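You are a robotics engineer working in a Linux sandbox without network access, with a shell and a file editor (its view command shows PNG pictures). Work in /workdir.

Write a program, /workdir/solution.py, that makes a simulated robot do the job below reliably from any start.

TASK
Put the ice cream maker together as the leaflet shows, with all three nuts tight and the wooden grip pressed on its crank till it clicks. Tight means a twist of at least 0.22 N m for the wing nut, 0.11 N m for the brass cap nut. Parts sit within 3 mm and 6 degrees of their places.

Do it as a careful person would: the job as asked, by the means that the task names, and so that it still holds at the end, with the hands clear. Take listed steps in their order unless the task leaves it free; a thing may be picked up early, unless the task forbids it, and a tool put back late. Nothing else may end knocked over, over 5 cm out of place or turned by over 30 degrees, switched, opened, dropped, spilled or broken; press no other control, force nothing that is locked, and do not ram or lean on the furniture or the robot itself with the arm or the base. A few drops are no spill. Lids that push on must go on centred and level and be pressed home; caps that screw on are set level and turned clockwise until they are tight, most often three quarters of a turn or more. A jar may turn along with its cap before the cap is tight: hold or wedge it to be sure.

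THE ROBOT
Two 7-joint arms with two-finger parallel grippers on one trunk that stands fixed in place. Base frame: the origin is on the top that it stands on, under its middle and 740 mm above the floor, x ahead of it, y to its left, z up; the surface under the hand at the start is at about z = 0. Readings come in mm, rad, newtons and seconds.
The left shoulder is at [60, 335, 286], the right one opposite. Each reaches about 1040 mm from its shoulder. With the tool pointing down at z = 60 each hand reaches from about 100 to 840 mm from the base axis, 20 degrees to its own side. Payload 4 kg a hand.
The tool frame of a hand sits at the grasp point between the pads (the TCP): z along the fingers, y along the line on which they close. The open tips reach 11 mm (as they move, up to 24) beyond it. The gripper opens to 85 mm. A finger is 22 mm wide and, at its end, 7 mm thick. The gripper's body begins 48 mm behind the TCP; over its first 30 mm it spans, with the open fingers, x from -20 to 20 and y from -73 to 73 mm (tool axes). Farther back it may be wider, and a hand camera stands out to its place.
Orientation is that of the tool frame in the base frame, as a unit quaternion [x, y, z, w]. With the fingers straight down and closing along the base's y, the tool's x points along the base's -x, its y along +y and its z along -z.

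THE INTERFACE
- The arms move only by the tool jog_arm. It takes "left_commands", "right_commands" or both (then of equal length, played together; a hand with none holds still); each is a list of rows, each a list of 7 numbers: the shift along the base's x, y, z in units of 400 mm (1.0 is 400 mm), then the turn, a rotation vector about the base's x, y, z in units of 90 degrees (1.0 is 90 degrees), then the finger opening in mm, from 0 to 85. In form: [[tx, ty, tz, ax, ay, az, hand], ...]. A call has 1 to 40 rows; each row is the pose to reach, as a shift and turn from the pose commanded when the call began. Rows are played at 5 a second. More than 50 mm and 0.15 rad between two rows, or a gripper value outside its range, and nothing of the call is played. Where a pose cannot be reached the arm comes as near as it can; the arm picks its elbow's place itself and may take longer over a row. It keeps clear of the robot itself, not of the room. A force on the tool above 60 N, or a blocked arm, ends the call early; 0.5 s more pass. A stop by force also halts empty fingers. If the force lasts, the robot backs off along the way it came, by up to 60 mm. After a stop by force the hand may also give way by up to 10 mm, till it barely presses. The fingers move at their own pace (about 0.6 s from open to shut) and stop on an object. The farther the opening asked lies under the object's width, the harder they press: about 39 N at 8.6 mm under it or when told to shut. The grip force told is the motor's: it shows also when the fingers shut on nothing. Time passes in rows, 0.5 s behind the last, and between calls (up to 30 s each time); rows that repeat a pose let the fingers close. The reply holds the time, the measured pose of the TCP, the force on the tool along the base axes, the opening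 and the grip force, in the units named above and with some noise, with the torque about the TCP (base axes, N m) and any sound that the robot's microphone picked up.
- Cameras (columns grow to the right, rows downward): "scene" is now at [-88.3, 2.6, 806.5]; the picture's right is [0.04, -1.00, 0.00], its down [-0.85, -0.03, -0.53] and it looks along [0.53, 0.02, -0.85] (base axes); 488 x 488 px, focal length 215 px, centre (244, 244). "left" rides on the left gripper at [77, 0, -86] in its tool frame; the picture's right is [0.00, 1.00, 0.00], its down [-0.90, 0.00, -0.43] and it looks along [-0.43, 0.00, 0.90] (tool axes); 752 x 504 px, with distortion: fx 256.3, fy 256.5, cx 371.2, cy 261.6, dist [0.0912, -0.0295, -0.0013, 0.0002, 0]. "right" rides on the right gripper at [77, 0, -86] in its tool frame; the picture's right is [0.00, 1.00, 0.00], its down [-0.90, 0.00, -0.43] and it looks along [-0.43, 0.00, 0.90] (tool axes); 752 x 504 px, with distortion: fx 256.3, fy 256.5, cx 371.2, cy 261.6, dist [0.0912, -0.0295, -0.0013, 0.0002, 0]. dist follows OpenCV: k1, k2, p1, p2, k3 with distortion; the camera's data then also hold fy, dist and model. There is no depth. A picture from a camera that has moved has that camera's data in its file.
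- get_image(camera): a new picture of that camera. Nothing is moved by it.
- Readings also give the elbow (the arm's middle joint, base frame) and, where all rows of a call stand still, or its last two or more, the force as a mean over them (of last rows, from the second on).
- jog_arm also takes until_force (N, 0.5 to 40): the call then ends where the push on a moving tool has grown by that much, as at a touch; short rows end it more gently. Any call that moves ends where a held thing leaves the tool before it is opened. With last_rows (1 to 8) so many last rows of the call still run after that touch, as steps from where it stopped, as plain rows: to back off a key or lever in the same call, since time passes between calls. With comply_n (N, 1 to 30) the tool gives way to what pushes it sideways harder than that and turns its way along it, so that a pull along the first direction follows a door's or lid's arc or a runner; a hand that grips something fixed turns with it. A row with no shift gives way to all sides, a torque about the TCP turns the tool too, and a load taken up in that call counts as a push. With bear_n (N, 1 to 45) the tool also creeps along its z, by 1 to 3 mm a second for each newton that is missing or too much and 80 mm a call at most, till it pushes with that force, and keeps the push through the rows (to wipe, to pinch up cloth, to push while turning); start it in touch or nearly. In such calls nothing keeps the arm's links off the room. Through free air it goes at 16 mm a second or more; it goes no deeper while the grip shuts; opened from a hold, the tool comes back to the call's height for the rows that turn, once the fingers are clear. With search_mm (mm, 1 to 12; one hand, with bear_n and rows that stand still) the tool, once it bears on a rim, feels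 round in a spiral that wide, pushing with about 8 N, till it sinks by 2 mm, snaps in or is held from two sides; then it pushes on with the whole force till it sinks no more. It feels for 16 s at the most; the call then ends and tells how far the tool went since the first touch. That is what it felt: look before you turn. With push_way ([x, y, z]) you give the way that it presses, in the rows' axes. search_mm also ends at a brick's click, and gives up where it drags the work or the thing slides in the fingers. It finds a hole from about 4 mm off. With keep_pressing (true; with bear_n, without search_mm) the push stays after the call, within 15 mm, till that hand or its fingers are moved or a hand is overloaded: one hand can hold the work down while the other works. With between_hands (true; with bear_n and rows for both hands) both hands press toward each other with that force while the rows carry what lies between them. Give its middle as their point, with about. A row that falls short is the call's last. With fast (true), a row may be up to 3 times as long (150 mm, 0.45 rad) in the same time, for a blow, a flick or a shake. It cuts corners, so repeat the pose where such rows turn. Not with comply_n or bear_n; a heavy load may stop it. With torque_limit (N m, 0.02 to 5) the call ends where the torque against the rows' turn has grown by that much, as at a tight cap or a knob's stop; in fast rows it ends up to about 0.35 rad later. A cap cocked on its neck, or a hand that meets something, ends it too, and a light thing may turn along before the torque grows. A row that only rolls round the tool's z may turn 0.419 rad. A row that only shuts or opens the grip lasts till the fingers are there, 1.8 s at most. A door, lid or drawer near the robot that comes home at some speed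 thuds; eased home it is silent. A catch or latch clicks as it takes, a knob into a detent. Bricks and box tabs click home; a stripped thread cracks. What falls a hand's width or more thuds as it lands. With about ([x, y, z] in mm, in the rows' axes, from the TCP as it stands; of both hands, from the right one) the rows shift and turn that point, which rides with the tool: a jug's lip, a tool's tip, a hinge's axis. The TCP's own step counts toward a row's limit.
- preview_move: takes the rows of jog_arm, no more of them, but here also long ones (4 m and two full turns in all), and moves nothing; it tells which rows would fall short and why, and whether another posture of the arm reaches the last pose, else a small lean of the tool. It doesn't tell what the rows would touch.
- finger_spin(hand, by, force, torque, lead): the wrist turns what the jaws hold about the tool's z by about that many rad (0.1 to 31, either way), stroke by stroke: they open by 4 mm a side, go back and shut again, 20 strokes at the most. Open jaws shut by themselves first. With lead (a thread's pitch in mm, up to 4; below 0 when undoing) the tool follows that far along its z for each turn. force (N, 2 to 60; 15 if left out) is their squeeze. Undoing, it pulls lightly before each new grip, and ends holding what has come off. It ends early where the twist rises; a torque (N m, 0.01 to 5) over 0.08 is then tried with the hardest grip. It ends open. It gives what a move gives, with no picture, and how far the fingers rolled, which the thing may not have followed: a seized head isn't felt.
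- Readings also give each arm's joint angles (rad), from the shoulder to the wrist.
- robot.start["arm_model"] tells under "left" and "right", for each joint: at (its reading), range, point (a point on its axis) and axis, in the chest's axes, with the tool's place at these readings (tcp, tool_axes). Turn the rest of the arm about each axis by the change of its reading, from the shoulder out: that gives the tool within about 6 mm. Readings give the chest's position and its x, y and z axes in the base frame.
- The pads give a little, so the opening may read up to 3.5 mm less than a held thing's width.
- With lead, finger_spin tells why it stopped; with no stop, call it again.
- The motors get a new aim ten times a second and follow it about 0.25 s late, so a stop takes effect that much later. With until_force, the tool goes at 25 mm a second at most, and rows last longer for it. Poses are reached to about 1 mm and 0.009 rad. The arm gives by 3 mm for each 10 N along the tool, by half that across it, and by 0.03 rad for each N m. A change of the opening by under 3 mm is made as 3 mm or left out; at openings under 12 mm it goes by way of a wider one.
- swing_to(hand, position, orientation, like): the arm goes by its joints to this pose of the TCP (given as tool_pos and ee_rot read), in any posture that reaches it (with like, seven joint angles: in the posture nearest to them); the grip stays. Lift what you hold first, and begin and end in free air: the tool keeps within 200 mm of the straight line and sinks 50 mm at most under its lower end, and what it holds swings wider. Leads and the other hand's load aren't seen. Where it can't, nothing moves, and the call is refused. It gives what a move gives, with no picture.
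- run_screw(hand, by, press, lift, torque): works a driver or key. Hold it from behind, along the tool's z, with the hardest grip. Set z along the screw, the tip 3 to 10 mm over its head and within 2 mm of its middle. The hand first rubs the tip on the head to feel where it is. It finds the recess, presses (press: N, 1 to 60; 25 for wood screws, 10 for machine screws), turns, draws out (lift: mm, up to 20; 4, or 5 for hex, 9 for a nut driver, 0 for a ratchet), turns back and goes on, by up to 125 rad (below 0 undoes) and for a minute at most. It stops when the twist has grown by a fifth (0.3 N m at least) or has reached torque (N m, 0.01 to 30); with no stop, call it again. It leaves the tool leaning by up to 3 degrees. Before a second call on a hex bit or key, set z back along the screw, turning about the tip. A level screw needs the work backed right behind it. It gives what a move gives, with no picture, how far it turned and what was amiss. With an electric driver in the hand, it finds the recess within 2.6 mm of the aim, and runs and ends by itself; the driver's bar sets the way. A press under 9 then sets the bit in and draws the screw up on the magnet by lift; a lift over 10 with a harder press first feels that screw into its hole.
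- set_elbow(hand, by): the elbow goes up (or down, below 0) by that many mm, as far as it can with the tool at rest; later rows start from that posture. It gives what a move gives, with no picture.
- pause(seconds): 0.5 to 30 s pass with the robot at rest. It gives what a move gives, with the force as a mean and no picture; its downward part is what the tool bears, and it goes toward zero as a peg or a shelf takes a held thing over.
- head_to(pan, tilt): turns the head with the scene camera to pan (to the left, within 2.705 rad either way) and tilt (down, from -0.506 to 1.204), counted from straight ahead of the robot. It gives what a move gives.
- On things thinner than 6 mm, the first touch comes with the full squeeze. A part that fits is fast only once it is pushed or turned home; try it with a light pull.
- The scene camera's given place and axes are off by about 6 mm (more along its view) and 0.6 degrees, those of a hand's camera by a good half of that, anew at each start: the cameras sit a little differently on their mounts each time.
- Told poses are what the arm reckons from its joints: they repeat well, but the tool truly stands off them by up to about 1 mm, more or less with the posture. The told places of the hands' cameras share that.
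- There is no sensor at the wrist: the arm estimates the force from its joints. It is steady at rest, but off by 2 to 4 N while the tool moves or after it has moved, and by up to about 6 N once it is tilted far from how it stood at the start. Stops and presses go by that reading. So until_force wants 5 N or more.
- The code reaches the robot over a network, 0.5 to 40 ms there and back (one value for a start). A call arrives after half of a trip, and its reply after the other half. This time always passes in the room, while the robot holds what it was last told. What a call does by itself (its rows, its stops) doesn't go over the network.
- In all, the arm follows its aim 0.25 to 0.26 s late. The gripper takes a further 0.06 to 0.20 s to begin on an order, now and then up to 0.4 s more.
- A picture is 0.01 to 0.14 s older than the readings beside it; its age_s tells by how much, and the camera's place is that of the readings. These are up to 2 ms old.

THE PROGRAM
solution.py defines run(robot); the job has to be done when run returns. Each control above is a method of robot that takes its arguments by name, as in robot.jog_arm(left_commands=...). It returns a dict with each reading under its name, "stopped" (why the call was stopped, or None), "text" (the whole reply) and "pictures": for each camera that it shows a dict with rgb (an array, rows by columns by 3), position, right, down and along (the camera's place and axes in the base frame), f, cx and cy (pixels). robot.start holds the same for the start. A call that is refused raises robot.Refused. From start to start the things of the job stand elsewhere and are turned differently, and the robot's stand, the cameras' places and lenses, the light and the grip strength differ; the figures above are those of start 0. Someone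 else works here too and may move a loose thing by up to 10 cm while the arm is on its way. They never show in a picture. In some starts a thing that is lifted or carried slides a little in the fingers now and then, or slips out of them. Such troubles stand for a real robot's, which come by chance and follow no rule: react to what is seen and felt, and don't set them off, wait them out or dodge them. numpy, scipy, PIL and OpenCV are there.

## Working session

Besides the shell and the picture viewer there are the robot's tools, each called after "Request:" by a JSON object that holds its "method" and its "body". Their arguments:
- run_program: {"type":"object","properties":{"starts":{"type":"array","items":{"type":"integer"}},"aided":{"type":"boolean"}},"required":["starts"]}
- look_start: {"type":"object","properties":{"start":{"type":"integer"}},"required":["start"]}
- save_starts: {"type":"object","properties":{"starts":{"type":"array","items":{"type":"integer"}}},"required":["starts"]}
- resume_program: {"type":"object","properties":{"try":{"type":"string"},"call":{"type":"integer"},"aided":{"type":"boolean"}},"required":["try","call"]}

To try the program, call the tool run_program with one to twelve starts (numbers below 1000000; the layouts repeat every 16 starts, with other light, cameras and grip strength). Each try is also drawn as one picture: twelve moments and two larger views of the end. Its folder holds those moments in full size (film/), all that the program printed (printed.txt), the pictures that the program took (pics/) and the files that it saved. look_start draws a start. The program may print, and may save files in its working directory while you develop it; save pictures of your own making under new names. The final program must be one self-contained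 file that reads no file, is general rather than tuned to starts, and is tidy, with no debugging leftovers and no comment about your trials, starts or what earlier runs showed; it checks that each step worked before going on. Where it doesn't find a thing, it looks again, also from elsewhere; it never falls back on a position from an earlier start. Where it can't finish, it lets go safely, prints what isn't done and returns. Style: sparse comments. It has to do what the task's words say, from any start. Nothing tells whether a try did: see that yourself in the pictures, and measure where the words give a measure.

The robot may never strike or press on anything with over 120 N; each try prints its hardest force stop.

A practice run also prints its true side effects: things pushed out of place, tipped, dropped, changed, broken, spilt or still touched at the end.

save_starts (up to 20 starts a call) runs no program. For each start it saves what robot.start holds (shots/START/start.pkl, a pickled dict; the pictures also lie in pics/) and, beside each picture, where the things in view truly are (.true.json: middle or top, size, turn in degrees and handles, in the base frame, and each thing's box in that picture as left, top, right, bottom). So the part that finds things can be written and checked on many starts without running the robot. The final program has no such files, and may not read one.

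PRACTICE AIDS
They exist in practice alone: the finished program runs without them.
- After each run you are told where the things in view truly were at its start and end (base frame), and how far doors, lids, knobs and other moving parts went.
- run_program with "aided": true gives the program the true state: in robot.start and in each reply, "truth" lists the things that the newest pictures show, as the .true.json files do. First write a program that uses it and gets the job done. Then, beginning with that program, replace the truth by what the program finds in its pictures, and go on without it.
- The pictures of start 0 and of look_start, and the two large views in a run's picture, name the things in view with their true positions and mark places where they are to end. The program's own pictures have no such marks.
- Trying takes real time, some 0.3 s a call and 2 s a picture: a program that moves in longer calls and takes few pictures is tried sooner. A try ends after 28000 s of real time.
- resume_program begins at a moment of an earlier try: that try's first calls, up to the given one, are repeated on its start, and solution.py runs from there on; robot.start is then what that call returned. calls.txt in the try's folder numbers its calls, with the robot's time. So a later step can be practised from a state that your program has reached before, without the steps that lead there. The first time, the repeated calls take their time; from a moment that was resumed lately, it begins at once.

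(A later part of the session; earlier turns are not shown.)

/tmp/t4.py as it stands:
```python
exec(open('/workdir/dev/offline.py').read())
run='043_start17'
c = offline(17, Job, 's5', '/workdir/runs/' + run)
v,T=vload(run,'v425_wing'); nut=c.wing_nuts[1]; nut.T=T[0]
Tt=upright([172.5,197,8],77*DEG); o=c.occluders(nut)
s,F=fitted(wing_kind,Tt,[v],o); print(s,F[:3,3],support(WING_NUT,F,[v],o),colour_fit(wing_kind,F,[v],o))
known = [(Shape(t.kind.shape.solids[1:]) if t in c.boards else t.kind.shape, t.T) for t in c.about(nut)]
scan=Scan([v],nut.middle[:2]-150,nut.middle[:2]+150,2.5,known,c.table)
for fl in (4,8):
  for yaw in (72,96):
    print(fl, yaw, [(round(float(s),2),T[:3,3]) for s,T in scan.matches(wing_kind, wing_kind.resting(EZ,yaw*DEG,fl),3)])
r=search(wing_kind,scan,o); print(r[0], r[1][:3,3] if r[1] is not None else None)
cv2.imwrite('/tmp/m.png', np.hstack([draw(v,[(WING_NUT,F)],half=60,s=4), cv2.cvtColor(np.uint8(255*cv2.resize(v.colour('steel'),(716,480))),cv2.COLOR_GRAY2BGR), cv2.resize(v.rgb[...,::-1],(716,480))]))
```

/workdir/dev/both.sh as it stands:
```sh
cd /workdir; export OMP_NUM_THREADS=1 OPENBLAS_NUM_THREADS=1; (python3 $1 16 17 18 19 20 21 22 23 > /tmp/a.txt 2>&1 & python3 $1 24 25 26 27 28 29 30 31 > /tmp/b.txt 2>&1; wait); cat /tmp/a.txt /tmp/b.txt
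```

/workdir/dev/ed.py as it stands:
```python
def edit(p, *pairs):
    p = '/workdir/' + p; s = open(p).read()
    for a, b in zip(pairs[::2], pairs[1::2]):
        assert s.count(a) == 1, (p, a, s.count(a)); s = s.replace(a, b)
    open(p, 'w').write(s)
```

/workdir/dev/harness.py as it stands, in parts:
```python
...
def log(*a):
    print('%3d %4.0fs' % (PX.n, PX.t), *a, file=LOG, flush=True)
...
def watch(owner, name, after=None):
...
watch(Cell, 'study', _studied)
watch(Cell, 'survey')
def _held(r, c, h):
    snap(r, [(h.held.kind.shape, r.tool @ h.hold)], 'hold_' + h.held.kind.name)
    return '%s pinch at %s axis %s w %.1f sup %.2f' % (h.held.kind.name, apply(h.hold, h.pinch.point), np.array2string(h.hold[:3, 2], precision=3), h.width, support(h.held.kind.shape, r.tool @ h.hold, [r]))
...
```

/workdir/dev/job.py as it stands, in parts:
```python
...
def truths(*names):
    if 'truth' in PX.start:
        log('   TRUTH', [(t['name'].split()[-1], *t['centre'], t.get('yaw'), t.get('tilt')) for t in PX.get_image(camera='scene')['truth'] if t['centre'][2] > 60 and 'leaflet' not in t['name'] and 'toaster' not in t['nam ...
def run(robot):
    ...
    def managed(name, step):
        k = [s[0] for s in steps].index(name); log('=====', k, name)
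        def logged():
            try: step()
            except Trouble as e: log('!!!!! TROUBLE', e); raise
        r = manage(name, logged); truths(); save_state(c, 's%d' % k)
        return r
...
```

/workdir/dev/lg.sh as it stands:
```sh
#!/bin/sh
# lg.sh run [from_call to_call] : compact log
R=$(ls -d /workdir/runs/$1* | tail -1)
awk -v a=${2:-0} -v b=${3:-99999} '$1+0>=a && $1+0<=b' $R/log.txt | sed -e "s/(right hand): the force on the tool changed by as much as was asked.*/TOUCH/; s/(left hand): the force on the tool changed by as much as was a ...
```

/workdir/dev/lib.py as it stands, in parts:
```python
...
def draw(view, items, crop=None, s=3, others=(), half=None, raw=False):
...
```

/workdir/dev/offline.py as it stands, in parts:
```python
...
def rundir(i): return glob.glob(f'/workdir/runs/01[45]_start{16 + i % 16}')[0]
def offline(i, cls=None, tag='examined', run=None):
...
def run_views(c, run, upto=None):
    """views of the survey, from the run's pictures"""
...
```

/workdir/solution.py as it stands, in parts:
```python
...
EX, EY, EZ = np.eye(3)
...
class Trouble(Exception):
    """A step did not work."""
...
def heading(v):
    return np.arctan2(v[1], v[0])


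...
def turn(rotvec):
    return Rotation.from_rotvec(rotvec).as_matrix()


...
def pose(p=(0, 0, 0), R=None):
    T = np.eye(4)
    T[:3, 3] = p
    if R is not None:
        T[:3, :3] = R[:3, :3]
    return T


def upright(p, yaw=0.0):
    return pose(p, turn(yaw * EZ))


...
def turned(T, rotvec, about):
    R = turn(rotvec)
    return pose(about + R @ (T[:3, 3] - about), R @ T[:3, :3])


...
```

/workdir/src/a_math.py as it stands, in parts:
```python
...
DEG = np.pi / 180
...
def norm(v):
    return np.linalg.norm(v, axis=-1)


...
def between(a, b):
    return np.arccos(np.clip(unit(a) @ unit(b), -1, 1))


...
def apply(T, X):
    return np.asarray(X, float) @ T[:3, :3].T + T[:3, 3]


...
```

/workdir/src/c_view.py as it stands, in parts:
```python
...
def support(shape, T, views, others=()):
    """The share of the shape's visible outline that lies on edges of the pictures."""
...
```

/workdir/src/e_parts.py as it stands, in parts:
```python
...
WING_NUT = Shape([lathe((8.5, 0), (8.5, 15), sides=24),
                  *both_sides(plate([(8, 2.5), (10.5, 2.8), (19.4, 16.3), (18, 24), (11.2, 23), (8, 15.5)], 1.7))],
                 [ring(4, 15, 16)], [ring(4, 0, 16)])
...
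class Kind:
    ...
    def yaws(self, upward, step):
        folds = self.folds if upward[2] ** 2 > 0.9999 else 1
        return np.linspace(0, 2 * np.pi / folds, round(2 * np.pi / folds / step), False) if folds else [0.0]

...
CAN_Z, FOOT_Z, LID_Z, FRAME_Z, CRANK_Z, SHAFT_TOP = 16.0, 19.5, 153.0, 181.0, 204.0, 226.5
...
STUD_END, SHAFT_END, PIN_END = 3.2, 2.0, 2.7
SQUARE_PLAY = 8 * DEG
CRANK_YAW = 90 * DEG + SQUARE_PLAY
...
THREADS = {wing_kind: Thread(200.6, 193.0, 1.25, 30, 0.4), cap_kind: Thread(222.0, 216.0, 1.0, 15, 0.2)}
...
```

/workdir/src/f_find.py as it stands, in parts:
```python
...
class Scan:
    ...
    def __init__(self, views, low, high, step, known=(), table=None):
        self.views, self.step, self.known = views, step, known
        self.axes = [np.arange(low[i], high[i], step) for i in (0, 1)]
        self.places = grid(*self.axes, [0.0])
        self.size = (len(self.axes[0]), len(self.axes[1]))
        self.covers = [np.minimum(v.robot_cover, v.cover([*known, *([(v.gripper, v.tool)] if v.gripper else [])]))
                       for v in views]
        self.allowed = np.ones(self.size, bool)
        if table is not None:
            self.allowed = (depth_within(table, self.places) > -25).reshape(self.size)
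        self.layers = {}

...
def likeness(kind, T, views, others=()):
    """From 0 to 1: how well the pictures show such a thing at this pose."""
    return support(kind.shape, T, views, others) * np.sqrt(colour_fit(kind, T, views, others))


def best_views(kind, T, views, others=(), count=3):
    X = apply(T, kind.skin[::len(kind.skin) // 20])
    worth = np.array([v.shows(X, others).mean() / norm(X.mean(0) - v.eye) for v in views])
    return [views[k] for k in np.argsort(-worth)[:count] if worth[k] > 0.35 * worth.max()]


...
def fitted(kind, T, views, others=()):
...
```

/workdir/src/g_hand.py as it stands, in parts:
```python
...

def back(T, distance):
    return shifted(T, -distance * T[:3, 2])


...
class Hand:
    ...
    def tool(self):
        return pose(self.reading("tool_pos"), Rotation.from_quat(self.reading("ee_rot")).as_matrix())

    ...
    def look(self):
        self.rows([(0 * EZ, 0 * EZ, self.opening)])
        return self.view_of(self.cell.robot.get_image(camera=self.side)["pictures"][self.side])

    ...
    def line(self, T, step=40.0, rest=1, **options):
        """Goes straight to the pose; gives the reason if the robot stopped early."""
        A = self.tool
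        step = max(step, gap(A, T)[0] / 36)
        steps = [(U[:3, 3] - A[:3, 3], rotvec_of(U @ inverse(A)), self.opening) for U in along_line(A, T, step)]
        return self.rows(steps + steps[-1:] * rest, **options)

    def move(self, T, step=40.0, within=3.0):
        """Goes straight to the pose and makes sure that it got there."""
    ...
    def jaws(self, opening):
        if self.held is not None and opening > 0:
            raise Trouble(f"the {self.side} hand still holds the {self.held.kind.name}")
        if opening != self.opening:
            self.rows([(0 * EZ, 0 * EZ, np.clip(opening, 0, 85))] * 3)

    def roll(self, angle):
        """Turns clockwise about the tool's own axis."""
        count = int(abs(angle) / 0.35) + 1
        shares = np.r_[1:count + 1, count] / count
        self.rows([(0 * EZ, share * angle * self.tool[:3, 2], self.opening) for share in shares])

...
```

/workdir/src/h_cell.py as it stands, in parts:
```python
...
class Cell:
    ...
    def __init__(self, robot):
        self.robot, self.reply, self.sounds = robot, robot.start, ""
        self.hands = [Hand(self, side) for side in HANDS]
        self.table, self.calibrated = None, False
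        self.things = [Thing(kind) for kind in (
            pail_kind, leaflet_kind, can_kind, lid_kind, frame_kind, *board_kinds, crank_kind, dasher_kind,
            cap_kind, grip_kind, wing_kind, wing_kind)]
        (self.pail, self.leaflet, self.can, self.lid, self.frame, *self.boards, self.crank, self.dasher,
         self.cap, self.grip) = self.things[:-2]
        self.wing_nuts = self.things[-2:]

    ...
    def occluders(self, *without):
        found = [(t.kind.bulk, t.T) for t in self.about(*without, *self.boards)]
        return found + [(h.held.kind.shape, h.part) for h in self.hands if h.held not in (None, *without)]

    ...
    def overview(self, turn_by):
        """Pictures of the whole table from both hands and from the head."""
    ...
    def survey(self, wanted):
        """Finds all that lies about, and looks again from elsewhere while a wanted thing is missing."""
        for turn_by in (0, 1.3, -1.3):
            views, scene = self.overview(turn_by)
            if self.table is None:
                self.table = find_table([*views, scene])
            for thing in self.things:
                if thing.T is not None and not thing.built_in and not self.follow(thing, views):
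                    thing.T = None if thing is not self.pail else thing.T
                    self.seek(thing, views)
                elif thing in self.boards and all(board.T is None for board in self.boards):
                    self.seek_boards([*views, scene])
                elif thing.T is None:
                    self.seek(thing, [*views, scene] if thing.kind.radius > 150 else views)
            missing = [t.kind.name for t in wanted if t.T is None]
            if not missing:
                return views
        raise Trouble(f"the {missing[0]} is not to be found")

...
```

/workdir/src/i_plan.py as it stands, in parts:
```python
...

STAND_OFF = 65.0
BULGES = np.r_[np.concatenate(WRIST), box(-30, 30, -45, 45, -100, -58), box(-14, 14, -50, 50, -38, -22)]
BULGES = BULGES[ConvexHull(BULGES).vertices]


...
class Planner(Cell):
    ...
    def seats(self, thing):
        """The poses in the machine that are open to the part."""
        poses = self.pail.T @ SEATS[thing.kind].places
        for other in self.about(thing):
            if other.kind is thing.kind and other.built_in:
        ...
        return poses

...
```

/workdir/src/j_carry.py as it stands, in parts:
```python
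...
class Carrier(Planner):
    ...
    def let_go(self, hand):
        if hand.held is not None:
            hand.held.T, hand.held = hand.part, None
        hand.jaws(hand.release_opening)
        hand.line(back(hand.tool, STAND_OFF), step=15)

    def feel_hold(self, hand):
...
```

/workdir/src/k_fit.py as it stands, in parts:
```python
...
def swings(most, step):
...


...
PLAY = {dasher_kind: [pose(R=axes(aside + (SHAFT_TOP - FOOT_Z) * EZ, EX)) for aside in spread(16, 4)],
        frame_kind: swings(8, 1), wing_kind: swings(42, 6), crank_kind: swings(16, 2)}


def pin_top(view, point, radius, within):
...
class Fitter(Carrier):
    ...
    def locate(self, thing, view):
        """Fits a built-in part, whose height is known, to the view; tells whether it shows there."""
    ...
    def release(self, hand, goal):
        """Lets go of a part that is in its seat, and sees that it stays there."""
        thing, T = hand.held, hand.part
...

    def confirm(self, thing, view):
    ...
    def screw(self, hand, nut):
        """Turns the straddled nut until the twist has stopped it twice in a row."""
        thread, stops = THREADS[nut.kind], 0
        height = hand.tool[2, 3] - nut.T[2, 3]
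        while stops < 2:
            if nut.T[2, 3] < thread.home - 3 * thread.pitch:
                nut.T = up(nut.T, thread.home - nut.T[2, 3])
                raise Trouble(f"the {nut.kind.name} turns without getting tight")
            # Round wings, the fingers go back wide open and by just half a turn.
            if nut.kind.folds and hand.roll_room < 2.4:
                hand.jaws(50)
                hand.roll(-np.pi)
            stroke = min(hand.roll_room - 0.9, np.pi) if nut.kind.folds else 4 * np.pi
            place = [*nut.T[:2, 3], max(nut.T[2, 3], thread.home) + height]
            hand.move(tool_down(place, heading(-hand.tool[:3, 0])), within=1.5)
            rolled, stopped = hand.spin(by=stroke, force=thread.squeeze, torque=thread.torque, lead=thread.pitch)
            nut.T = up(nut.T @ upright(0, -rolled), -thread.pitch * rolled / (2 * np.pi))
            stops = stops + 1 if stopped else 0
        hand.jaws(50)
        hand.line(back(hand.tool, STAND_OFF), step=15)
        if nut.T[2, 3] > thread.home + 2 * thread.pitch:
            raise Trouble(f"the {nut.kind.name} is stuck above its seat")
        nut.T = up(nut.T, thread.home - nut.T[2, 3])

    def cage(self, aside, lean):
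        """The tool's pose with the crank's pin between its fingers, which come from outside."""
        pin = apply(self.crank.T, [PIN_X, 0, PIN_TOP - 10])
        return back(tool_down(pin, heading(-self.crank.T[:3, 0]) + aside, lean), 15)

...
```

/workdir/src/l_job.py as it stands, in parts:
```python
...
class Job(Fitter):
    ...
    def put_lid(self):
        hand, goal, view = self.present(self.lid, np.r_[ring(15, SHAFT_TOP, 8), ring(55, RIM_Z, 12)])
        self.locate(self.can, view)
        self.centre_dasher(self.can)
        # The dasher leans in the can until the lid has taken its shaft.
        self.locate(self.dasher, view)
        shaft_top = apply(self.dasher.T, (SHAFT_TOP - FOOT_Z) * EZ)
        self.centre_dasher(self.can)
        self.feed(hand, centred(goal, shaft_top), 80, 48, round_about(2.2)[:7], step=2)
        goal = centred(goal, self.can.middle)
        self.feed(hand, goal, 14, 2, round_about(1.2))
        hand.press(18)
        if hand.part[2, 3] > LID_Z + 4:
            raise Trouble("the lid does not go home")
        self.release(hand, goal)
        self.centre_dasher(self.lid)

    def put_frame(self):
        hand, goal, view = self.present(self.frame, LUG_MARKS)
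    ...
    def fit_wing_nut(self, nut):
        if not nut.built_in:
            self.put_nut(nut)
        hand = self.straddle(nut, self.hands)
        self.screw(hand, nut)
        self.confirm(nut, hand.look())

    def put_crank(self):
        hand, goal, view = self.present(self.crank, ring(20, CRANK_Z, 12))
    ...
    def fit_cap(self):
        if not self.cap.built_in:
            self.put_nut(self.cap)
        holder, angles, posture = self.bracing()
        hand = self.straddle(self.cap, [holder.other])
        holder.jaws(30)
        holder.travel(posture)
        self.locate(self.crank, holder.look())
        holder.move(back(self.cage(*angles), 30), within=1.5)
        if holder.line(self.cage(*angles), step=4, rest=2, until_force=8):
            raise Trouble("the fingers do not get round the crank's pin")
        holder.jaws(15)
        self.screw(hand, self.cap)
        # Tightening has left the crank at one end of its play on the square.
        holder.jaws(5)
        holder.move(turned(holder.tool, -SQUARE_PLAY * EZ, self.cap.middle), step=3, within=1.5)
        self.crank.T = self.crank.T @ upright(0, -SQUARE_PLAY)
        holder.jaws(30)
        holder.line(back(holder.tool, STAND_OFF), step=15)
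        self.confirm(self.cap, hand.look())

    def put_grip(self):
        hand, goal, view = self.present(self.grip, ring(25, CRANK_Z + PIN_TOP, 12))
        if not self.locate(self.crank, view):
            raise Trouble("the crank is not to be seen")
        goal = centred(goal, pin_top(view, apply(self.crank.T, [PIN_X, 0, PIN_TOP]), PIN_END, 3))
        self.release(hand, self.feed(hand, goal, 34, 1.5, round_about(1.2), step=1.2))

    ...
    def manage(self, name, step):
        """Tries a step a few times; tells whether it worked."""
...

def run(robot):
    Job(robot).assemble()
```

View /tmp/m.png

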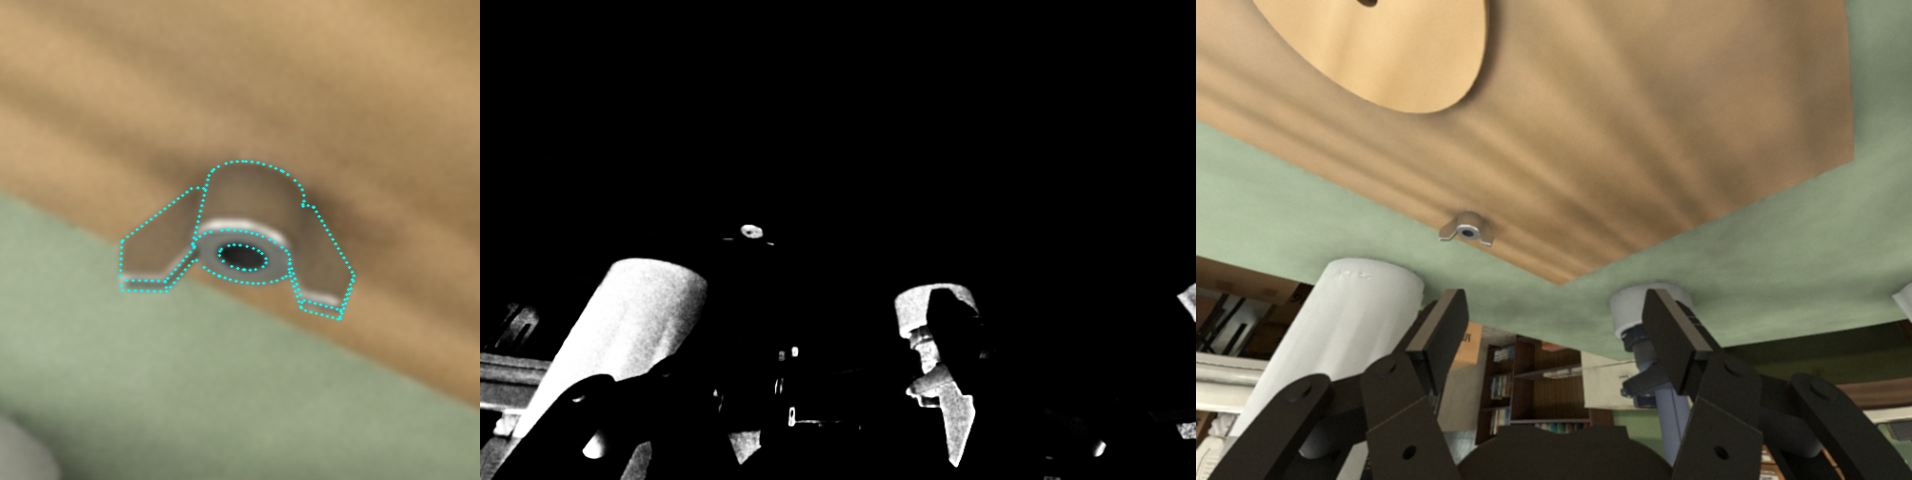

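```bash
cd /workdir; python3 - <<'E'
exec(open('dev/ed.py').read())
edit('src/f_find.py',
'''        self.covers = [np.minimum(v.robot_cover, v.cover([*known, *([(v.gripper, v.tool)] if v.gripper else [])]))
                       for v in views]
''',
'''        self.covers = [v.cover([*known, *([(v.gripper, v.tool)] if v.gripper else [])]) for v in views]
        for view, cover in zip(views, self.covers):
            cover[np.isfinite(view.robot_cover)] = 0
''', "        self.views, self.step, self.known = views, step, known\n", "        self.views, self.step = views, step\n")
E
python3 /tmp/t4.py | tail -1; cat dev/tsurvey.py; cat dev/harness.py | grep -n 'def make' 
```

```text
0.6244697792440159 [172.25 196.01   7.38]
exec(open('/workdir/dev/lib.py').read())
NAMES={'pail':'ice cream pail','leaflet':'ice cream maker leaflet','board with a disc':'ice cream parts board','board with rests':'ice cream parts board','can':'cream can','dasher':'dasher','lid':'can lid','frame':'cross frame','crank':'crank arm','cap nut':'brass cap nut','grip':'crank grip','wing nut':'wing nut'}
def prepared(i):
    f = glob.glob(f'/workdir/runs/01[12]_start{i}/survey.pkl')[0]; z = pickle.load(open(f, 'rb')); st = z['start']
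    class C: pass
    c=C(); c.reply=st; c.hands=[Hand(c,h) for h in HANDS]
    views,tr=sv(i); order=[st]+[r for s,p,r in z['pics'] if s=='left']+[st]+[r for s,p,r in z['pics'] if s=='right']+[z['pics'][-1][2]]
    for v,r,h in zip(views,order,[0,0,0,0,1,1,2]):
        c.reply=r
        if h==2: c.reply={**r,'left_joint angles':c.hands[0].home,'left_tool_pos':[300,470,420]}
        v.robot=[(STAND,np.eye(4))]+[x.as_obstacle() if k!=h else (Shape(x.as_obstacle()[0].solids[:2]),np.eye(4)) for k,x in enumerate(c.hands)]
    for g in (views[:4],views[4:6],views[6:]):
        t=table_tint(g)
        for v in g: v.tint=t
    return views,tr
def whole(i,verbose=True):
    views,tr=prepared(i); t0=time.time()
    table=find_table(views); known=[]; found=[]; out=[]
    for kind in (pail_kind,leaflet_kind,can_kind,lid_kind,frame_kind,can_board_kind,frame_board_kind,crank_kind,dasher_kind,cap_kind,grip_kind,wing_kind,wing_kind):
        t=time.time(); big=kind.radius>120 and kind.floor==0
        scan=Scan(views if big else views[:-1],(-50,-750),(950,600),8 if big else 4,known,table)
        s,T=search(kind,scan,known)
        if T is None: out.append(f'{kind.name}:NONE'); continue
        found.append((kind.shape,T))
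        known.append((kind.shape if 'board' not in kind.name else Shape(kind.shape.solids[1:]),T))
        c=apply(T,kind.shape.middle); u=min(tr[NAMES[kind.name]],key=lambda u:norm(c-u['centre']))
        e=norm(c-u['centre']); et=between(T[:3,2],EZ)/DEG-u['tilt']
        ey=wrap(heading(T[:,0])-u['yaw']*DEG,2*np.pi/kind.folds)/DEG if kind.folds and kind is not dasher_kind else 0
        bad=(e>7 or abs(et)>10 or abs(ey)>15) and not ("board" in kind.name and 500<e<600 and abs(ey)<9)
        out.append(f"{kind.name[:4]} {s:.2f}"+(f" !!({e:.0f}mm,t{et:.0f},y{ey:.0f})" if bad else ""))
        if verbose: out[-1]+=f'[{time.time()-t:.1f}s]'
    print(i,'%.0fs'%(time.time()-t0),' '.join(out),flush=True)
    return views,found,table
if __name__=='__main__':
  for i in map(int,sys.argv[1:]):
    views,found,table=whole(i,len(sys.argv)<4)
    if len(sys.argv)<4: mont([draw(v,found,s=1) for v in (views[1],views[2],views[5],views[6])],cols=2)
59:def make(cls, robot):
```

```bash
cd /workdir; cat > dev/tsurvey.py <<'E'
exec(open('/workdir/dev/offline.py').read())
for i in map(int, sys.argv[1:]):
    c = offline(i, Job, 'survey'); true = pickle.load(open('/workdir/dev/settled%d.pkl' % (i > 23), 'rb'))[i]
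    views, scene = run_views(c, rundir(i))
    for t in c.things: t.T = None
    c.overview = lambda k: (views, scene); c.table = None; t0 = time.time(); out = []
    try: c.survey([])
    except Trouble as e: out.append(str(e))
    for t in c.things:
        if t.T is None: out.append(t.kind.name + ':NONE'); continue
        d, U = min(((norm(apply(U, t.kind.shape.middle) - t.middle), U) for u, U in zip(c.things, true) if u.kind is t.kind), key=lambda x: x[0])
        s = likeness(t.kind, t.T, best_views(t.kind, t.T, views, c.occluders(t)), c.occluders(t))
        out.append('%s %.2f' % (t.kind.name[:4], s) + (' !!%.0f/%.0f' % (d, between(U[:3, 2], t.T[:3, 2]) / DEG) if d > 6 or between(U[:3, 2], t.T[:3, 2]) > 0.25 else ''))
    print(i, '%.0fs' % (time.time() - t0), ' '.join(out), flush=True)
E
sh dev/both.sh dev/tsurvey.py
```

```text
16 28s pail 0.86 leaf 0.88 can 0.93 !!6/1 lid 0.94 fram 0.94 boar 0.93 boar 0.92 cran 0.83 dash 0.75 cap  0.80 grip 0.86 wing 0.76 wing 0.73
17 28s pail 0.86 leaf 0.85 can 0.90 lid 0.92 fram 0.94 boar 0.91 boar 0.93 cran 0.81 dash 0.76 cap  0.69 grip 0.84 wing 0.78 wing 0.76
18 28s pail 0.88 leaf 0.85 can 0.89 lid 0.89 fram 0.93 boar 0.90 boar 0.90 cran 0.72 dash 0.71 cap  0.63 grip 0.60 !!2/161 wing 0.75 wing 0.76
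19 26s pail 0.90 leaf 0.83 can 0.90 lid 0.94 fram 0.94 boar 0.94 boar 0.94 cran 0.82 dash 0.77 cap  0.77 grip 0.90 wing 0.76 wing 0.64
20 27s pail 0.83 leaf 0.86 can 0.91 lid 0.93 fram 0.93 boar 0.96 boar 0.90 cran 0.78 dash 0.75 cap  0.74 grip 0.87 wing 0.83 wing 0.78
21 28s pail 0.87 leaf 0.89 can 0.94 lid 0.90 fram 0.93 boar 0.91 boar 0.94 cran 0.72 dash 0.74 cap  0.70 grip 0.73 wing 0.82 wing 0.76
22 27s pail 0.88 leaf 0.87 can 0.91 lid 0.91 fram 0.93 !!6/0 boar 0.88 boar 0.91 cran 0.73 dash 0.75 cap  0.81 !!7/1 grip 0.81 wing 0.78 wing 0.77
23 39s pail 0.87 leaf 0.87 can 0.91 lid 0.92 fram 0.95 boar 0.90 boar 0.92 cran 0.77 dash 0.71 cap  0.71 grip 0.86 wing 0.81 wing 0.80
24 29s pail 0.90 leaf 0.90 can 0.90 lid 0.87 fram 0.94 boar 0.94 boar 0.91 cran 0.73 dash 0.75 cap  0.71 grip 0.85 wing 0.75 wing 0.76
25 28s pail 0.89 leaf 0.88 can 0.93 lid 0.91 fram 0.93 boar 0.92 boar 0.87 cran 0.74 dash 0.73 cap  0.67 grip 0.68 wing 0.78 wing 0.75 !!4/32
26 26s pail 0.90 leaf 0.80 can 0.86 lid 0.93 fram 0.94 boar 0.95 boar 0.94 cran 0.81 dash 0.69 cap  0.73 grip 0.86 wing 0.80 wing 0.77
27 27s pail 0.90 leaf 0.81 can 0.85 lid 0.95 fram 0.93 boar 0.95 boar 0.91 cran 0.79 dash 0.74 cap  0.76 grip 0.90 wing 0.66 wing 0.51 !!180/63
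28 27s pail 0.85 leaf 0.90 can 0.84 lid 0.93 fram 0.94 boar 0.93 boar 0.91 cran 0.81 dash 0.80 cap  0.72 grip 0.84 wing 0.82 wing 0.82
29 28s pail 0.84 leaf 0.87 can 0.91 lid 0.89 fram 0.94 boar 0.90 boar 0.90 cran 0.75 dash 0.73 cap  0.77 grip 0.80 wing 0.77 wing 0.59
30 27s pail 0.89 leaf 0.86 can 0.93 lid 0.89 fram 0.94 boar 0.87 boar 0.91 cran 0.75 dash 0.83 cap  0.73 grip 0.82 wing 0.82 wing 0.79
31 25s pail 0.84 leaf 0.89 can 0.85 lid 0.91 fram 0.92 boar 0.96 boar 0.92 cran 0.80 dash 0.69 cap  0.73 grip 0.88 wing 0.82 wing 0.77
```

```bash
cd /workdir; cat > /tmp/t5.py <<'E'
sys_argv=None
exec(open('/workdir/dev/offline.py').read())
i=27
c = offline(i, Job, 'survey'); true = pickle.load(open('/workdir/dev/settled%d.pkl' % (i > 23), 'rb'))[i]
views, scene = run_views(c, rundir(i))
for t in c.things: t.T = None
c.overview = lambda k: (views, scene); c.table = None
c.survey([])
ims=[]
for T in [c.wing_nuts[0].T, c.wing_nuts[1].T, true[-2], true[-1]]:
    o=c.occluders(*c.wing_nuts); vs=best_views(wing_kind,T,views,o)
    print(T[:3,3],T[:3,2],T[2,:3],likeness(wing_kind,T,vs,o),support(WING_NUT,T,vs,o), fitted(wing_kind,T,vs,o)[0], fitted(wing_kind,T,vs,c.occluders(c.wing_nuts[1]))[0])
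    ims.append(draw(vs[0],[(WING_NUT,T)],half=40,s=5))
print(c.grip.T[:3,3], c.cap.T[:3,3])
cv2.imwrite('/tmp/m.png',np.hstack(ims))
E
python3 /tmp/t5.py
```

```text
[489.58  16.69  10.23] [-0.5   0.87  0.01] [-0.01  1.    0.01] 0.6631611666922772 0.8070699598761769 0.6728884992290031 0.0
[ 535.16 -148.1    18.14] [-0.78  0.06 -0.63] [-0.    0.78 -0.63] 0.5072877239907523 0.7865649782800311 0.5043040531664629 0.5043040531664629
[489.12  17.02   8.55] [-0.49  0.87  0.  ] [-0.  1.  0.] 0.6314684532971021 0.7720552761438949 0.602238190120192 0.0
[489.87  16.89   8.52] [-0.51  0.86 -0.  ] [-0.34  0.94 -0.  ] 0.6175565805886625 0.7580701739074605 0.6490449740437992 0.0
[538.94 -38.35  11.  ] [ 684.92 -137.44    3.06]
```

View /tmp/m.png

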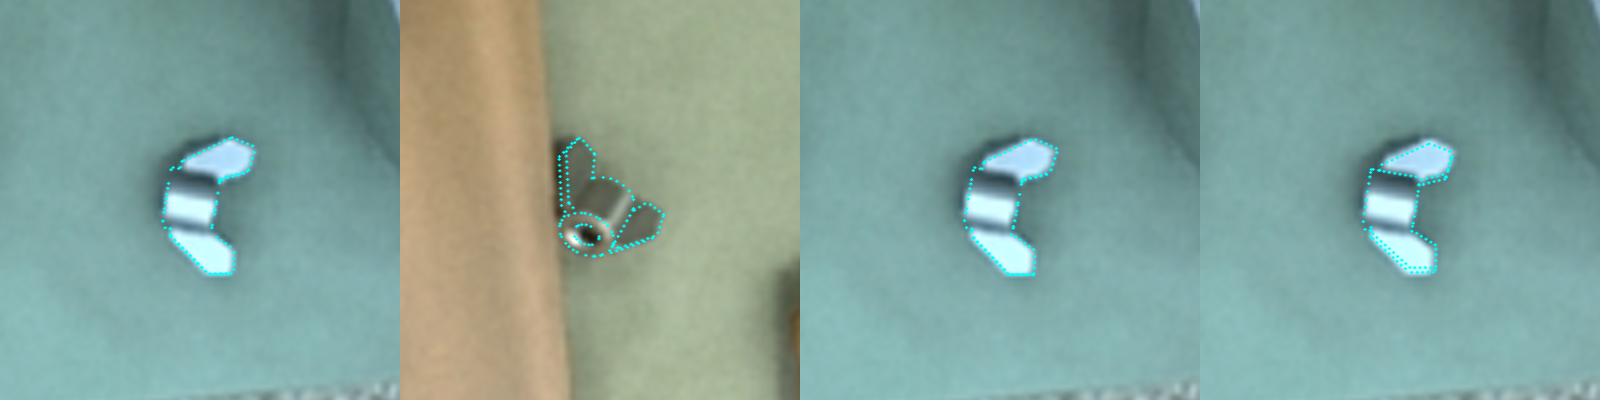

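```bash
cd /workdir; python3 - <<'E'
exec(open('dev/ed.py').read())
edit('src/h_cell.py',
'''        for turn_by in (0, 1.3, -1.3):
            views, scene = self.overview(turn_by)
''','''        for turn_by in itertools.islice(self.survey_turns, 3):
            views, scene = self.overview(turn_by)
''',
"        self.table, self.calibrated = None, False\n", "        self.table, self.calibrated = None, False\n        self.survey_turns = itertools.cycle((0, 1.3, -0.6, 0.6, -1.3))\n")
E
for r in 043_start19 043_start16; do W=230 dev/lg.sh $r 197 760 | grep -E 'finger_spin|=====' | sed -E 's/F \[[^]]*\]//' | awk '/=====/ {print; next} {a[n++]=$0} /TWIST/ {if (!t) print a[n-2]; print; t=1; next} {t=0}' | cut -c1-220; done
```

```text
197 427s ===== 5 tightening wing nut 1
342 775s finger_spin r  [353.8, -214.1, 221.5]  Mz -0.08 w 25.9 [-0.2 0.2 -0.7 2. 0.1 1. -1.1] {rolled: 3.142, 'strokes': 2}
346 806s finger_spin r  [353.4, -213.6, 221.3]  Mz -0.02 w 25.9 [-0.6 0.4 -1.3 2. 0.4 1.1 -0. ] TWIST {rolled: 2.251, 'strokes': 4}
348 821s finger_spin r  [353.2, -213.8, 221.3]  Mz -0.11 w 26.9 [-0.5 0.3 -1.1 2. 0.3 1. -0.5] TWIST {rolled: 0.384, 'strokes': 2}
353 824s ===== 6 tightening wing nut 2
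509 1217s finger_spin r  [196.6, -56.9, 220.3]  Mz -0.16 w 25.7 [ 0.4 0.2 -0.7 2. 0.1 1. -1.1] {rolled: 3.142, 'strokes': 2}
513 1235s finger_spin r  [197.7, -57.3, 220.7]  Mz -0.02 w 27.6 [ 0. 0.7 -1.7 2. 0.7 1.3 0.8] TWIST {rolled: 0.367, 'strokes': 2}
515 1247s finger_spin r  [197.5, -56.4, 220.3]  Mz -0.07 w 27.6 [ 0. 0.7 -1.7 2. 0.7 1.3 0.7] TWIST {rolled: 0.017, 'strokes': 2}
520 1251s ===== 7 putting the crank on
560 1321s ===== 8 tightening the cap nut
619 1595s finger_spin r  [273.5, -134.8, 244.2]  Mz -0.11 w 36.7 [ 0.4 0. -0.3 2. 0. 1.1 -1. ] {rolled: 12.566, 'strokes': 6}
621 1620s finger_spin r  [273.7, -133.8, 243.7]  Mz -0.14 w 36.5 [ 0.4 0. -0.4 2. 0. 1.1 0.1] TWIST {rolled: 1.92, 'strokes': 4}
623 1632s finger_spin r  [274.3, -134.2, 244.8]  Mz -0.22 w 35.3 [ 0.4 0.1 -0.4 2. 0. 1.1 -0.1] TWIST {rolled: 0.035, 'strokes': 2}
632 1642s ===== 9 pressing the grip on
210 488s ===== 4 putting the frame on
248 554s ===== 5 tightening wing nut 1
399 915s finger_spin r  [426.1, -141.1, 220.1]  Mz -0.02 w 25.9 [ 0.2 0.4 -0.3 1.7 0.1 1.1 -1.3] {rolled: 3.142, 'strokes': 2}
404 938s finger_spin r  [426.5, -140.0, 219.5]  Mz 0.08 w 25.9 [-0.3 0.7 -1.4 1.7 0.7 1.3 0.2] TWIST {rolled: 1.449, 'strokes': 2}
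406 951s finger_spin r  [426.7, -140.7, 219.6]  Mz 0.03 w 28.2 [-0.3 0.7 -1.3 1.7 0.7 1.3 0.1] TWIST {rolled: 0.017, 'strokes': 2}
411 954s ===== 6 tightening wing nut 2
567 1370s finger_spin r  [268.3, 13.8, 219.6]  Mz 0.05 w 26.9 [ 0.3 0.6 -1.2 1.8 0.6 1.2 0.1] {rolled: 3.142, 'strokes': 5}
569 1388s finger_spin r  [268.6, 14.7, 220.7]  Mz -0.05 w 26.9 [ 0.4 0.4 -0.9 1.8 0.4 1.1 -0.6] TWIST {rolled: 1.449, 'strokes': 2}
571 1400s finger_spin r  [270.5, 13.6, 219.9]  Mz 0.06 w 27.5 [ 0.4 0.4 -0.8 1.8 0.3 1.1 -0.6] TWIST {rolled: 0.035, 'strokes': 2}
576 1404s ===== 7 putting the crank on
617 1471s ===== 8 tightening the cap nut
674 1774s finger_spin r  [347.1, -63.5, 243.0]  Mz 0.07 w 36.8 [ 1.3 0.3 0.8 1.8 -0.2 1.1 -1. ] {rolled: 12.566, 'strokes': 6}
676 1805s finger_spin r  [346.7, -62.8, 243.2]  Mz 0.12 w 35.8 [ 1.3 0.3 0.8 1.8 -0.2 1.1 -0.7] TWIST {rolled: 2.74, 'strokes': 4}
678 1821s finger_spin r  [348.1, -63.2, 244.3]  Mz 0.11 w 36.5 [ 1.2 0.3 0.6 1.8 -0.2 1.1 -0.5] TWIST {rolled: 0.593, 'strokes': 2}
687 1831s ===== 9 pressing the grip on
```

```bash
cd /workdir; for r in 043_start16 043_start19; do grep -a TRUTH runs/$r/log.txt | tail -4 | python3 -c "
import sys
for l in sys.stdin:
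    t=eval(l[l.index('['):]); print([x for x in t if x[0] in ('pail','dasher','frame','arm','grip') or x[0]=='nut' and x[3]>215])
"; done; W=200 dev/lg.sh 043_start19 600 711 | grep -v finger_spin | cut -c1-170; grep -a TRUTH runs/035*/log.txt | cut -c1-300 | tail
```

```text
[('pail', 346.0, -65.0, 104.0, 133.0, 0), ('dasher', 347.0, -64.0, 123.0, -39.0, 0), ('frame', 346.0, -64.0, 192.0, -47.0, 0)]
[('pail', 346.0, -65.0, 104.0, 133.0, 0), ('dasher', 347.0, -64.0, 123.0, -39.0, 0), ('frame', 346.0, -64.0, 192.0, -47.0, 0), ('arm', 369.0, -38.0, 219.0, 51.0, 7)]
[('pail', 346.0, -65.0, 104.0, 133.0, 0), ('dasher', 347.0, -64.0, 123.0, -59.0, 0), ('frame', 346.0, -64.0, 192.0, -47.0, 0), ('arm', 371.0, -43.0, 222.0, 40.0, 0), ('nut', 347.0, -64.0, 226.0, -137.0, 0)]
[('pail', 346.0, -65.0, 104.0, 133.0, 0), ('frame', 346.0, -64.0, 192.0, -47.0, 0), ('arm', 371.0, -43.0, 221.0, 40.0, 1), ('nut', 347.0, -64.0, 226.0, -138.0, 1), ('grip', 398.0, -21.0, 237.0, -33.0, 1)]
[('pail', 274.0, -136.0, 104.0, 133.0, 0), ('dasher', 274.0, -135.0, 123.0, 52.0, 0), ('frame', 274.0, -135.0, 192.0, -46.0, 0)]
[('pail', 274.0, -136.0, 104.0, 133.0, 0), ('dasher', 274.0, -134.0, 123.0, 52.0, 0), ('frame', 274.0, -135.0, 192.0, -46.0, 0), ('arm', 295.0, -107.0, 219.0, 52.0, 8)]
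[('pail', 274.0, -136.0, 104.0, 133.0, 0), ('dasher', 274.0, -134.0, 123.0, 33.0, 0), ('frame', 274.0, -135.0, 192.0, -46.0, 0), ('arm', 298.0, -112.0, 222.0, 43.0, 0), ('nut', 275.0, -134.0, 226.0, -62.0, 0)]
[('pail', 274.0, -136.0, 104.0, 133.0, 0), ('frame', 274.0, -135.0, 192.0, -46.0, 0), ('arm', 298.0, -112.0, 221.0, 43.0, 0), ('nut', 275.0, -134.0, 226.0, -62.0, 0), ('grip', 323.0, -89.0, 237.0, 63.0, 0)]
602 1403s locate cap nut -> True [ 275.2 -134.6 222. ] yaw -106.6 sup 0.90 like 0.77 
605 1408s jog_arm r uf8 [274.8, -134.7, 250.3] F [1.2, 0.5, -2.1] Mz 0.12 w 46.3 
610 1422s locate crank -> True [ 272. -129.8 204. ] yaw 47.6 sup 0.69 like 0.58 
612 1425s jog_arm l uf8 [322.7, -69.0, 233.6] F [3.3, 1.0, 0.1] Mz -0.07 w 30.5 
631 1642s locate cap nut -> True [ 273.2 -134.2 216. ] yaw 141.4 sup 0.88 like 0.72 
632 1642s TRUTH [('pail', 274.0, -136.0, 104.0, 133.0, 0), ('can', 274.0, -135.0, 89.0, -132.0, 0), ('dasher', 274.0, -134.0, 123.0, 33.0, 0), ('lid', 274.0, -135.0, 166.
632 1642s STATE s8 call 632
632 1642s ===== 9 pressing the grip on
639 1661s study grip -> [1] [ 432.6 -113.4 10. ] z[0.944 0.317 0.087] yaw 108.6 like 0.87 
643 1667s study grip -> [2] [ 432.5 -113.2 10. ] z[0.947 0.309 0.087] yaw 108.1 like 0.87 0.85 
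643 1667s plan grip -> [5] right cost 4.9 lean 25/-0 pinch [ 0. 0. 38.] w26 at [ 0. 0. 17.3] [ 575. -165. 8.] yaw 180.0 (1.6s)
650 1694s study grip -> [3] [ 432.4 -113.2 10. ] z[0.946 0.311 0.088] yaw 108.2 like 0.87 0.85 0.80 (2.0s)
652 1700s jog_arm r uf8 [473.6, -99.4, 29.1] F [0.5, 0.4, 0.1] Mz -0.18 w 46.3 
656 1704s check_hold -> . grip pinch at [ 0.4 0. 17.2] axis [ 0.869 -0.018 -0.494] w 25.9 sup 0.86 
656 1704s pick grip -> True (2.5s)
661 1716s check_hold -> . grip pinch at [ 0.6 -0. 17. ] axis [ 0.866 -0.02 -0.5 ] w 25.9 sup 0.90 
663 1720s jog_arm r uf6 [575.3, -180.2, 53.8] F [-3.2, -0.4, -0.6] Mz -0.55 w 25.9 
671 1731s study grip -> [1] [ 574.9 -165.6 8. ] yaw -179.9 like 0.87 
674 1740s study grip -> [2] [ 575.2 -165. 8. ] z[-0.001 -0.001 1. ] yaw -179.9 like 0.87 0.56 
674 1740s plan grip -> [5] right cost 0.0 lean 0/-0 pinch [ 0. 0. 38.] w26 at [ 0. 0. 17.3] final 
678 1750s study grip -> [3] [ 575.4 -165.1 8. ] z[-0.001 -0. 1. ] yaw -179.9 like 0.87 0.56 0.49 
680 1756s jog_arm r uf8 [576.2, -165.2, 64.2] F [0.9, 0.3, -0.8] Mz 0.07 w 46.3 
684 1760s check_hold -> . grip pinch at [ 0.9 -0. 18.3] axis [-0.018 0. -1. ] w 25.9 sup 0.85 
684 1760s pick grip -> True (1.8s)
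689 1770s check_hold -> . grip pinch at [ 1. 0. 18.2] axis [-0.026 0.003 -1. ] w 25.9 sup 0.87 
689 1770s locate frame -> True [ 272.9 -134.6 181.3] z[ 0. -0.001 1. ] yaw -46.6 sup 0.86 like 0.85 
689 1770s find_pail -> None [ 272.9 -134.6 0. ] yaw -46.6 
689 1770s locate crank -> True [ 274.4 -132.8 204. ] yaw 42.3 sup 0.89 like 0.77 
689 1770s pin_top -> . [322.7 -88.8 240. ] from [0.2 0.2 0. ] eye [ -2.7 0.2 170.6] 
694 1782s jog_arm r uf7 [321.9, -88.5, 269.8] F [0.0, 0.1, -0.7] Mz -0.06 w 25.9 row 33 TOUCH
694 1782s feed -> [322.7 -88.8 212. ] yaw -31.6 held at [322.7 -88.7 213.6] z[-0.004 0.006 1. ] yaw -31.3 
698 1786s locate grip -> True [320.9 -87.9 212. ] yaw -31.3 sup 0.81 like 0.75 
702 1790s locate grip -> True [320.5 -87.8 212. ] yaw -31.3 sup 0.79 like 0.70 
704 1794s jog_arm r uf6 [320.6, -87.6, 285.9] F [-0.6, 0.3, 0.0] Mz -0.12 w 0.0 row 10 TOUCH
705 1796s jog_arm r {'bear_n': 20} [321.3, -87.1, 284.3] F [-3.6, -1.7, 21.5] Mz -0.14 w 0.0 {'heard': 'snap'}
709 1800s locate grip -> True [322.3 -88.6 212. ] yaw -31.3 sup 0.79 like 0.69 
710 1800s TRUTH [('pail', 274.0, -136.0, 104.0, 133.0, 0), ('can', 274.0, -135.0, 89.0, -132.0, 0), ('lid', 274.0, -135.0, 166.0, 120.0, 0), ('frame', 274.0, -135.0, 192.
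710 1800s STATE s9 call 710
711 1811s END cpu 130
537 1155s    TRUTH crank [([337.0, -148.0, 221.0], 41.0, 1, [203.0, 240.0])]
538 1155s    TRUTH dasher []
553 1192s    TRUTH cap nut [([313.0, -170.0, 226.0], 180.0, 1, [216.0, 236.0])]
631 1344s    TRUTH grip [([590.0, -239.0, 82.0], 125.0, 0, [58.0, 107.0])]
638 1352s    TRUTH crank [([337.0, -148.0, 221.0], 41.0, 1, [203.0, 240.0])]
644 1356s    TRUTH grip [([359.0, -125.0, 273.0], 110.0, 1, [248.0, 297.0])]
646 1360s    TRUTH grip [([359.0, -125.0, 264.0], 110.0, 1, [239.0, 288.0])]
```

```bash
cd /workdir; ls start0 start0/pics shots/16 shots/16/pics; python3 - <<'E'
import json,glob
for f in glob.glob('/workdir/shots/16/pics/*scene*.true.json'):
    d=json.load(open(f)); 
    for t in (d if isinstance(d,list) else d.values()): print(str(t)[:330])
E
cat runs/043_start16/printed.txt | head
```

```text
shots/16:
pics
start.pkl

shots/16/pics:
000_left.json
000_left.png
000_left.true.json
000_right.json
000_right.png
000_right.true.json
000_scene.json
000_scene.png
000_scene.true.json

start0:
pics

start0/pics:
000_left.json
000_left.png
000_right.json
000_right.png
000_scene.json
000_scene.png
0.0
[{'name': 'ice cream pail', 'centre': [346.0, -64.0, 104.0], 'size': [248.0, 200.0, 207.0], 'yaw': 135.0, 'tilt': 0, 'foot_top_z': [0.0, 207.0], 'box': [228, 200, 282, 265]}, {'name': 'cream can', 'centre': [153.0, 159.0, 81.0], 'size': [100.0, 100.0, 145.0], 'yaw': 58.0, 'tilt': 0, 'foot_top_z': [8.0, 153.0], 'box': [176, 267, 
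Trouble in pressing the lid on: the lid does not go home
The ice cream maker is put together.
```

View /workdir/start0/pics/000_scene.png

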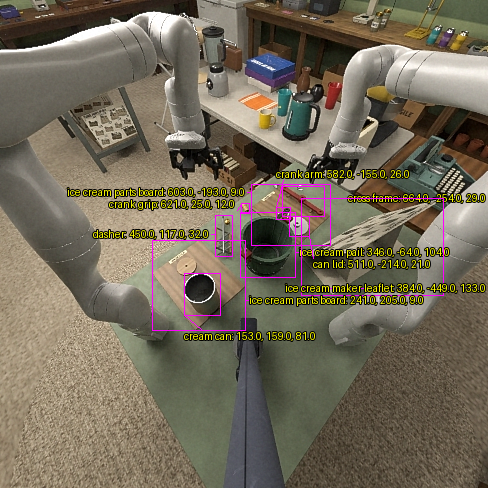

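```bash
cd /workdir; python3 - <<'E'
exec(open('dev/ed.py').read())
edit('src/e_parts.py', "SQUARE_PLAY = 8 * DEG", "SQUARE_PLAY = 9 * DEG")
edit('src/g_hand.py',
'''    def roll(self, angle):''',
'''    def withdraw(self, opening):
        self.jaws(opening)
        self.line(back(self.tool, STAND_OFF), step=15)

    def roll(self, angle):''',
'''def back(T, distance):''', '''STAND_OFF = 65.0


def back(T, distance):''')
edit('src/i_plan.py', "STAND_OFF = 65.0\n", "")
edit('src/j_carry.py',
'''        hand.jaws(hand.release_opening)
        hand.line(back(hand.tool, STAND_OFF), step=15)
''', "        hand.withdraw(hand.release_opening)\n")
edit('src/k_fit.py',
'''        frame_kind: swings(8, 1), wing_kind: swings(42, 6), crank_kind: swings(16, 2)}
''',
'''        frame_kind: swings(8, 1), wing_kind: swings(42, 6),
        crank_kind: [T @ pose(R=turn(droop * DEG * EY)) for T in swings(18, 2) for droop in (0, 4, 7.5)]}
''',
'''        """Turns the straddled nut until the twist has stopped it twice in a row."""
        thread, stops = THREADS[nut.kind], 0
        height = hand.tool[2, 3] - nut.T[2, 3]
        while stops < 2:
''',
'''        """Turns the straddled nut until the twist stops it, and stops it again with next to no turn."""
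        thread, stops, rolled = THREADS[nut.kind], 0, 0.0
        height = hand.tool[2, 3] - nut.T[2, 3]
        while stops < 2 + (rolled > 0.2):
''',
'''        hand.jaws(50)
        hand.line(back(hand.tool, STAND_OFF), step=15)
        if nut.T[2, 3] > thread.home + 2 * thread.pitch:
''', '''        if nut.T[2, 3] > thread.home + 2 * thread.pitch:
''',
'''    def cage(self, aside, lean):''',
'''    def locate_crank(self, view):
        """Notes the crank as level, for it droops only till the cap nut clamps it."""
        found = self.locate(self.crank, view)
        self.crank.T = upright(apply(self.pail.T, CRANK_Z * EZ), heading(self.crank.T[:3, 0]))
        return found

    def cage(self, aside, lean):''')
edit('src/l_job.py',
'''        self.screw(hand, nut)
        self.confirm(nut, hand.look())
''', '''        self.screw(hand, nut)
        hand.withdraw(50)
        self.confirm(nut, hand.look())
''',
'''        self.release(hand, goal)

    def fit_cap(self):''', '''        self.release(hand, goal)
        self.crank.T = upright(goal[:3, 3], heading(self.crank.T[:3, 0]))

    def fit_cap(self):''',
"        self.locate(self.crank, holder.look())\n", "        self.locate_crank(holder.look())\n",
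'''        holder.jaws(15)
        self.screw(hand, self.cap)
        # Tightening has left the crank at one end of its play on the square.
        holder.jaws(5)
        holder.move(turned(holder.tool, -SQUARE_PLAY * EZ, self.cap.middle), step=3, within=1.5)
        self.crank.T = self.crank.T @ upright(0, -SQUARE_PLAY)
        holder.jaws(30)
        holder.line(back(holder.tool, STAND_OFF), step=15)
        self.confirm(self.cap, hand.look())
''',
'''        holder.jaws(15)
        self.crank.T = self.seats(self.crank)[0]
        holder.move(self.cage(*angles), step=3, within=1.5)
        self.screw(hand, self.cap)
        # Tightening has left the crank at one end of its play on the square.
        holder.jaws(5)
        hand.jaws(0)
        holder.move(turned(holder.tool, -SQUARE_PLAY * EZ, self.cap.middle), step=2, within=1.5)
        self.crank.T = self.crank.T @ upright(0, -SQUARE_PLAY)
        hand.withdraw(50)
        holder.withdraw(30)
        self.confirm(self.cap, hand.look())
''',
'''        if not self.locate(self.crank, view):
            raise Trouble("the crank is not to be seen")
''', '''        if not self.locate(self.crank, view):
            raise Trouble("the crank is not to be seen")
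''')
edit('dev/job.py', "def run(robot):\n", '''def yaws(tag):
    if 'truth' in PX.start:
        seen = {t['name'].split()[-2]+t['name'].split()[-1] if ' ' in t['name'] else t['name']: (t['yaw'], t['tilt']) for cam in ('scene', 'left', 'right') for t in PX.get_image(camera=cam)['truth'] if t['name'] in ('dasher', 'crank arm', 'brass cap nut', 'cross frame')}
        log('   YAWS', tag, seen)
watch(Fitter, 'screw', lambda r, c, h, n: yaws('screwed') if n is c.cap else '')
watch(Fitter, 'locate_crank', lambda r, c, v: yaws('before'))
def run(robot):
''', "r = manage(name, logged); truths();", "r = manage(name, logged); truths(); k == 8 and yaws('after');")
edit('dev/harness.py', "watch(Cell, 'survey')\n", "watch(Cell, 'survey')\nwatch(Hand, 'route', None) if 0 else None\n")
E
grep -n "STAND_OFF" src/*.py | head -3; python3 dev/mk.py dev/job.py; python3 -m pyflakes solution.py 2>&1 | head
```

```text
src/g_hand.py:5:STAND_OFF = 65.0
src/g_hand.py:220:        self.line(back(self.tool, STAND_OFF), step=15)
src/i_plan.py:58:        way = [back(tool, share * STAND_OFF) for share in (0, 0.15, 0.4, 0.7, 1)]
python3.13: No module named pyflakes
```

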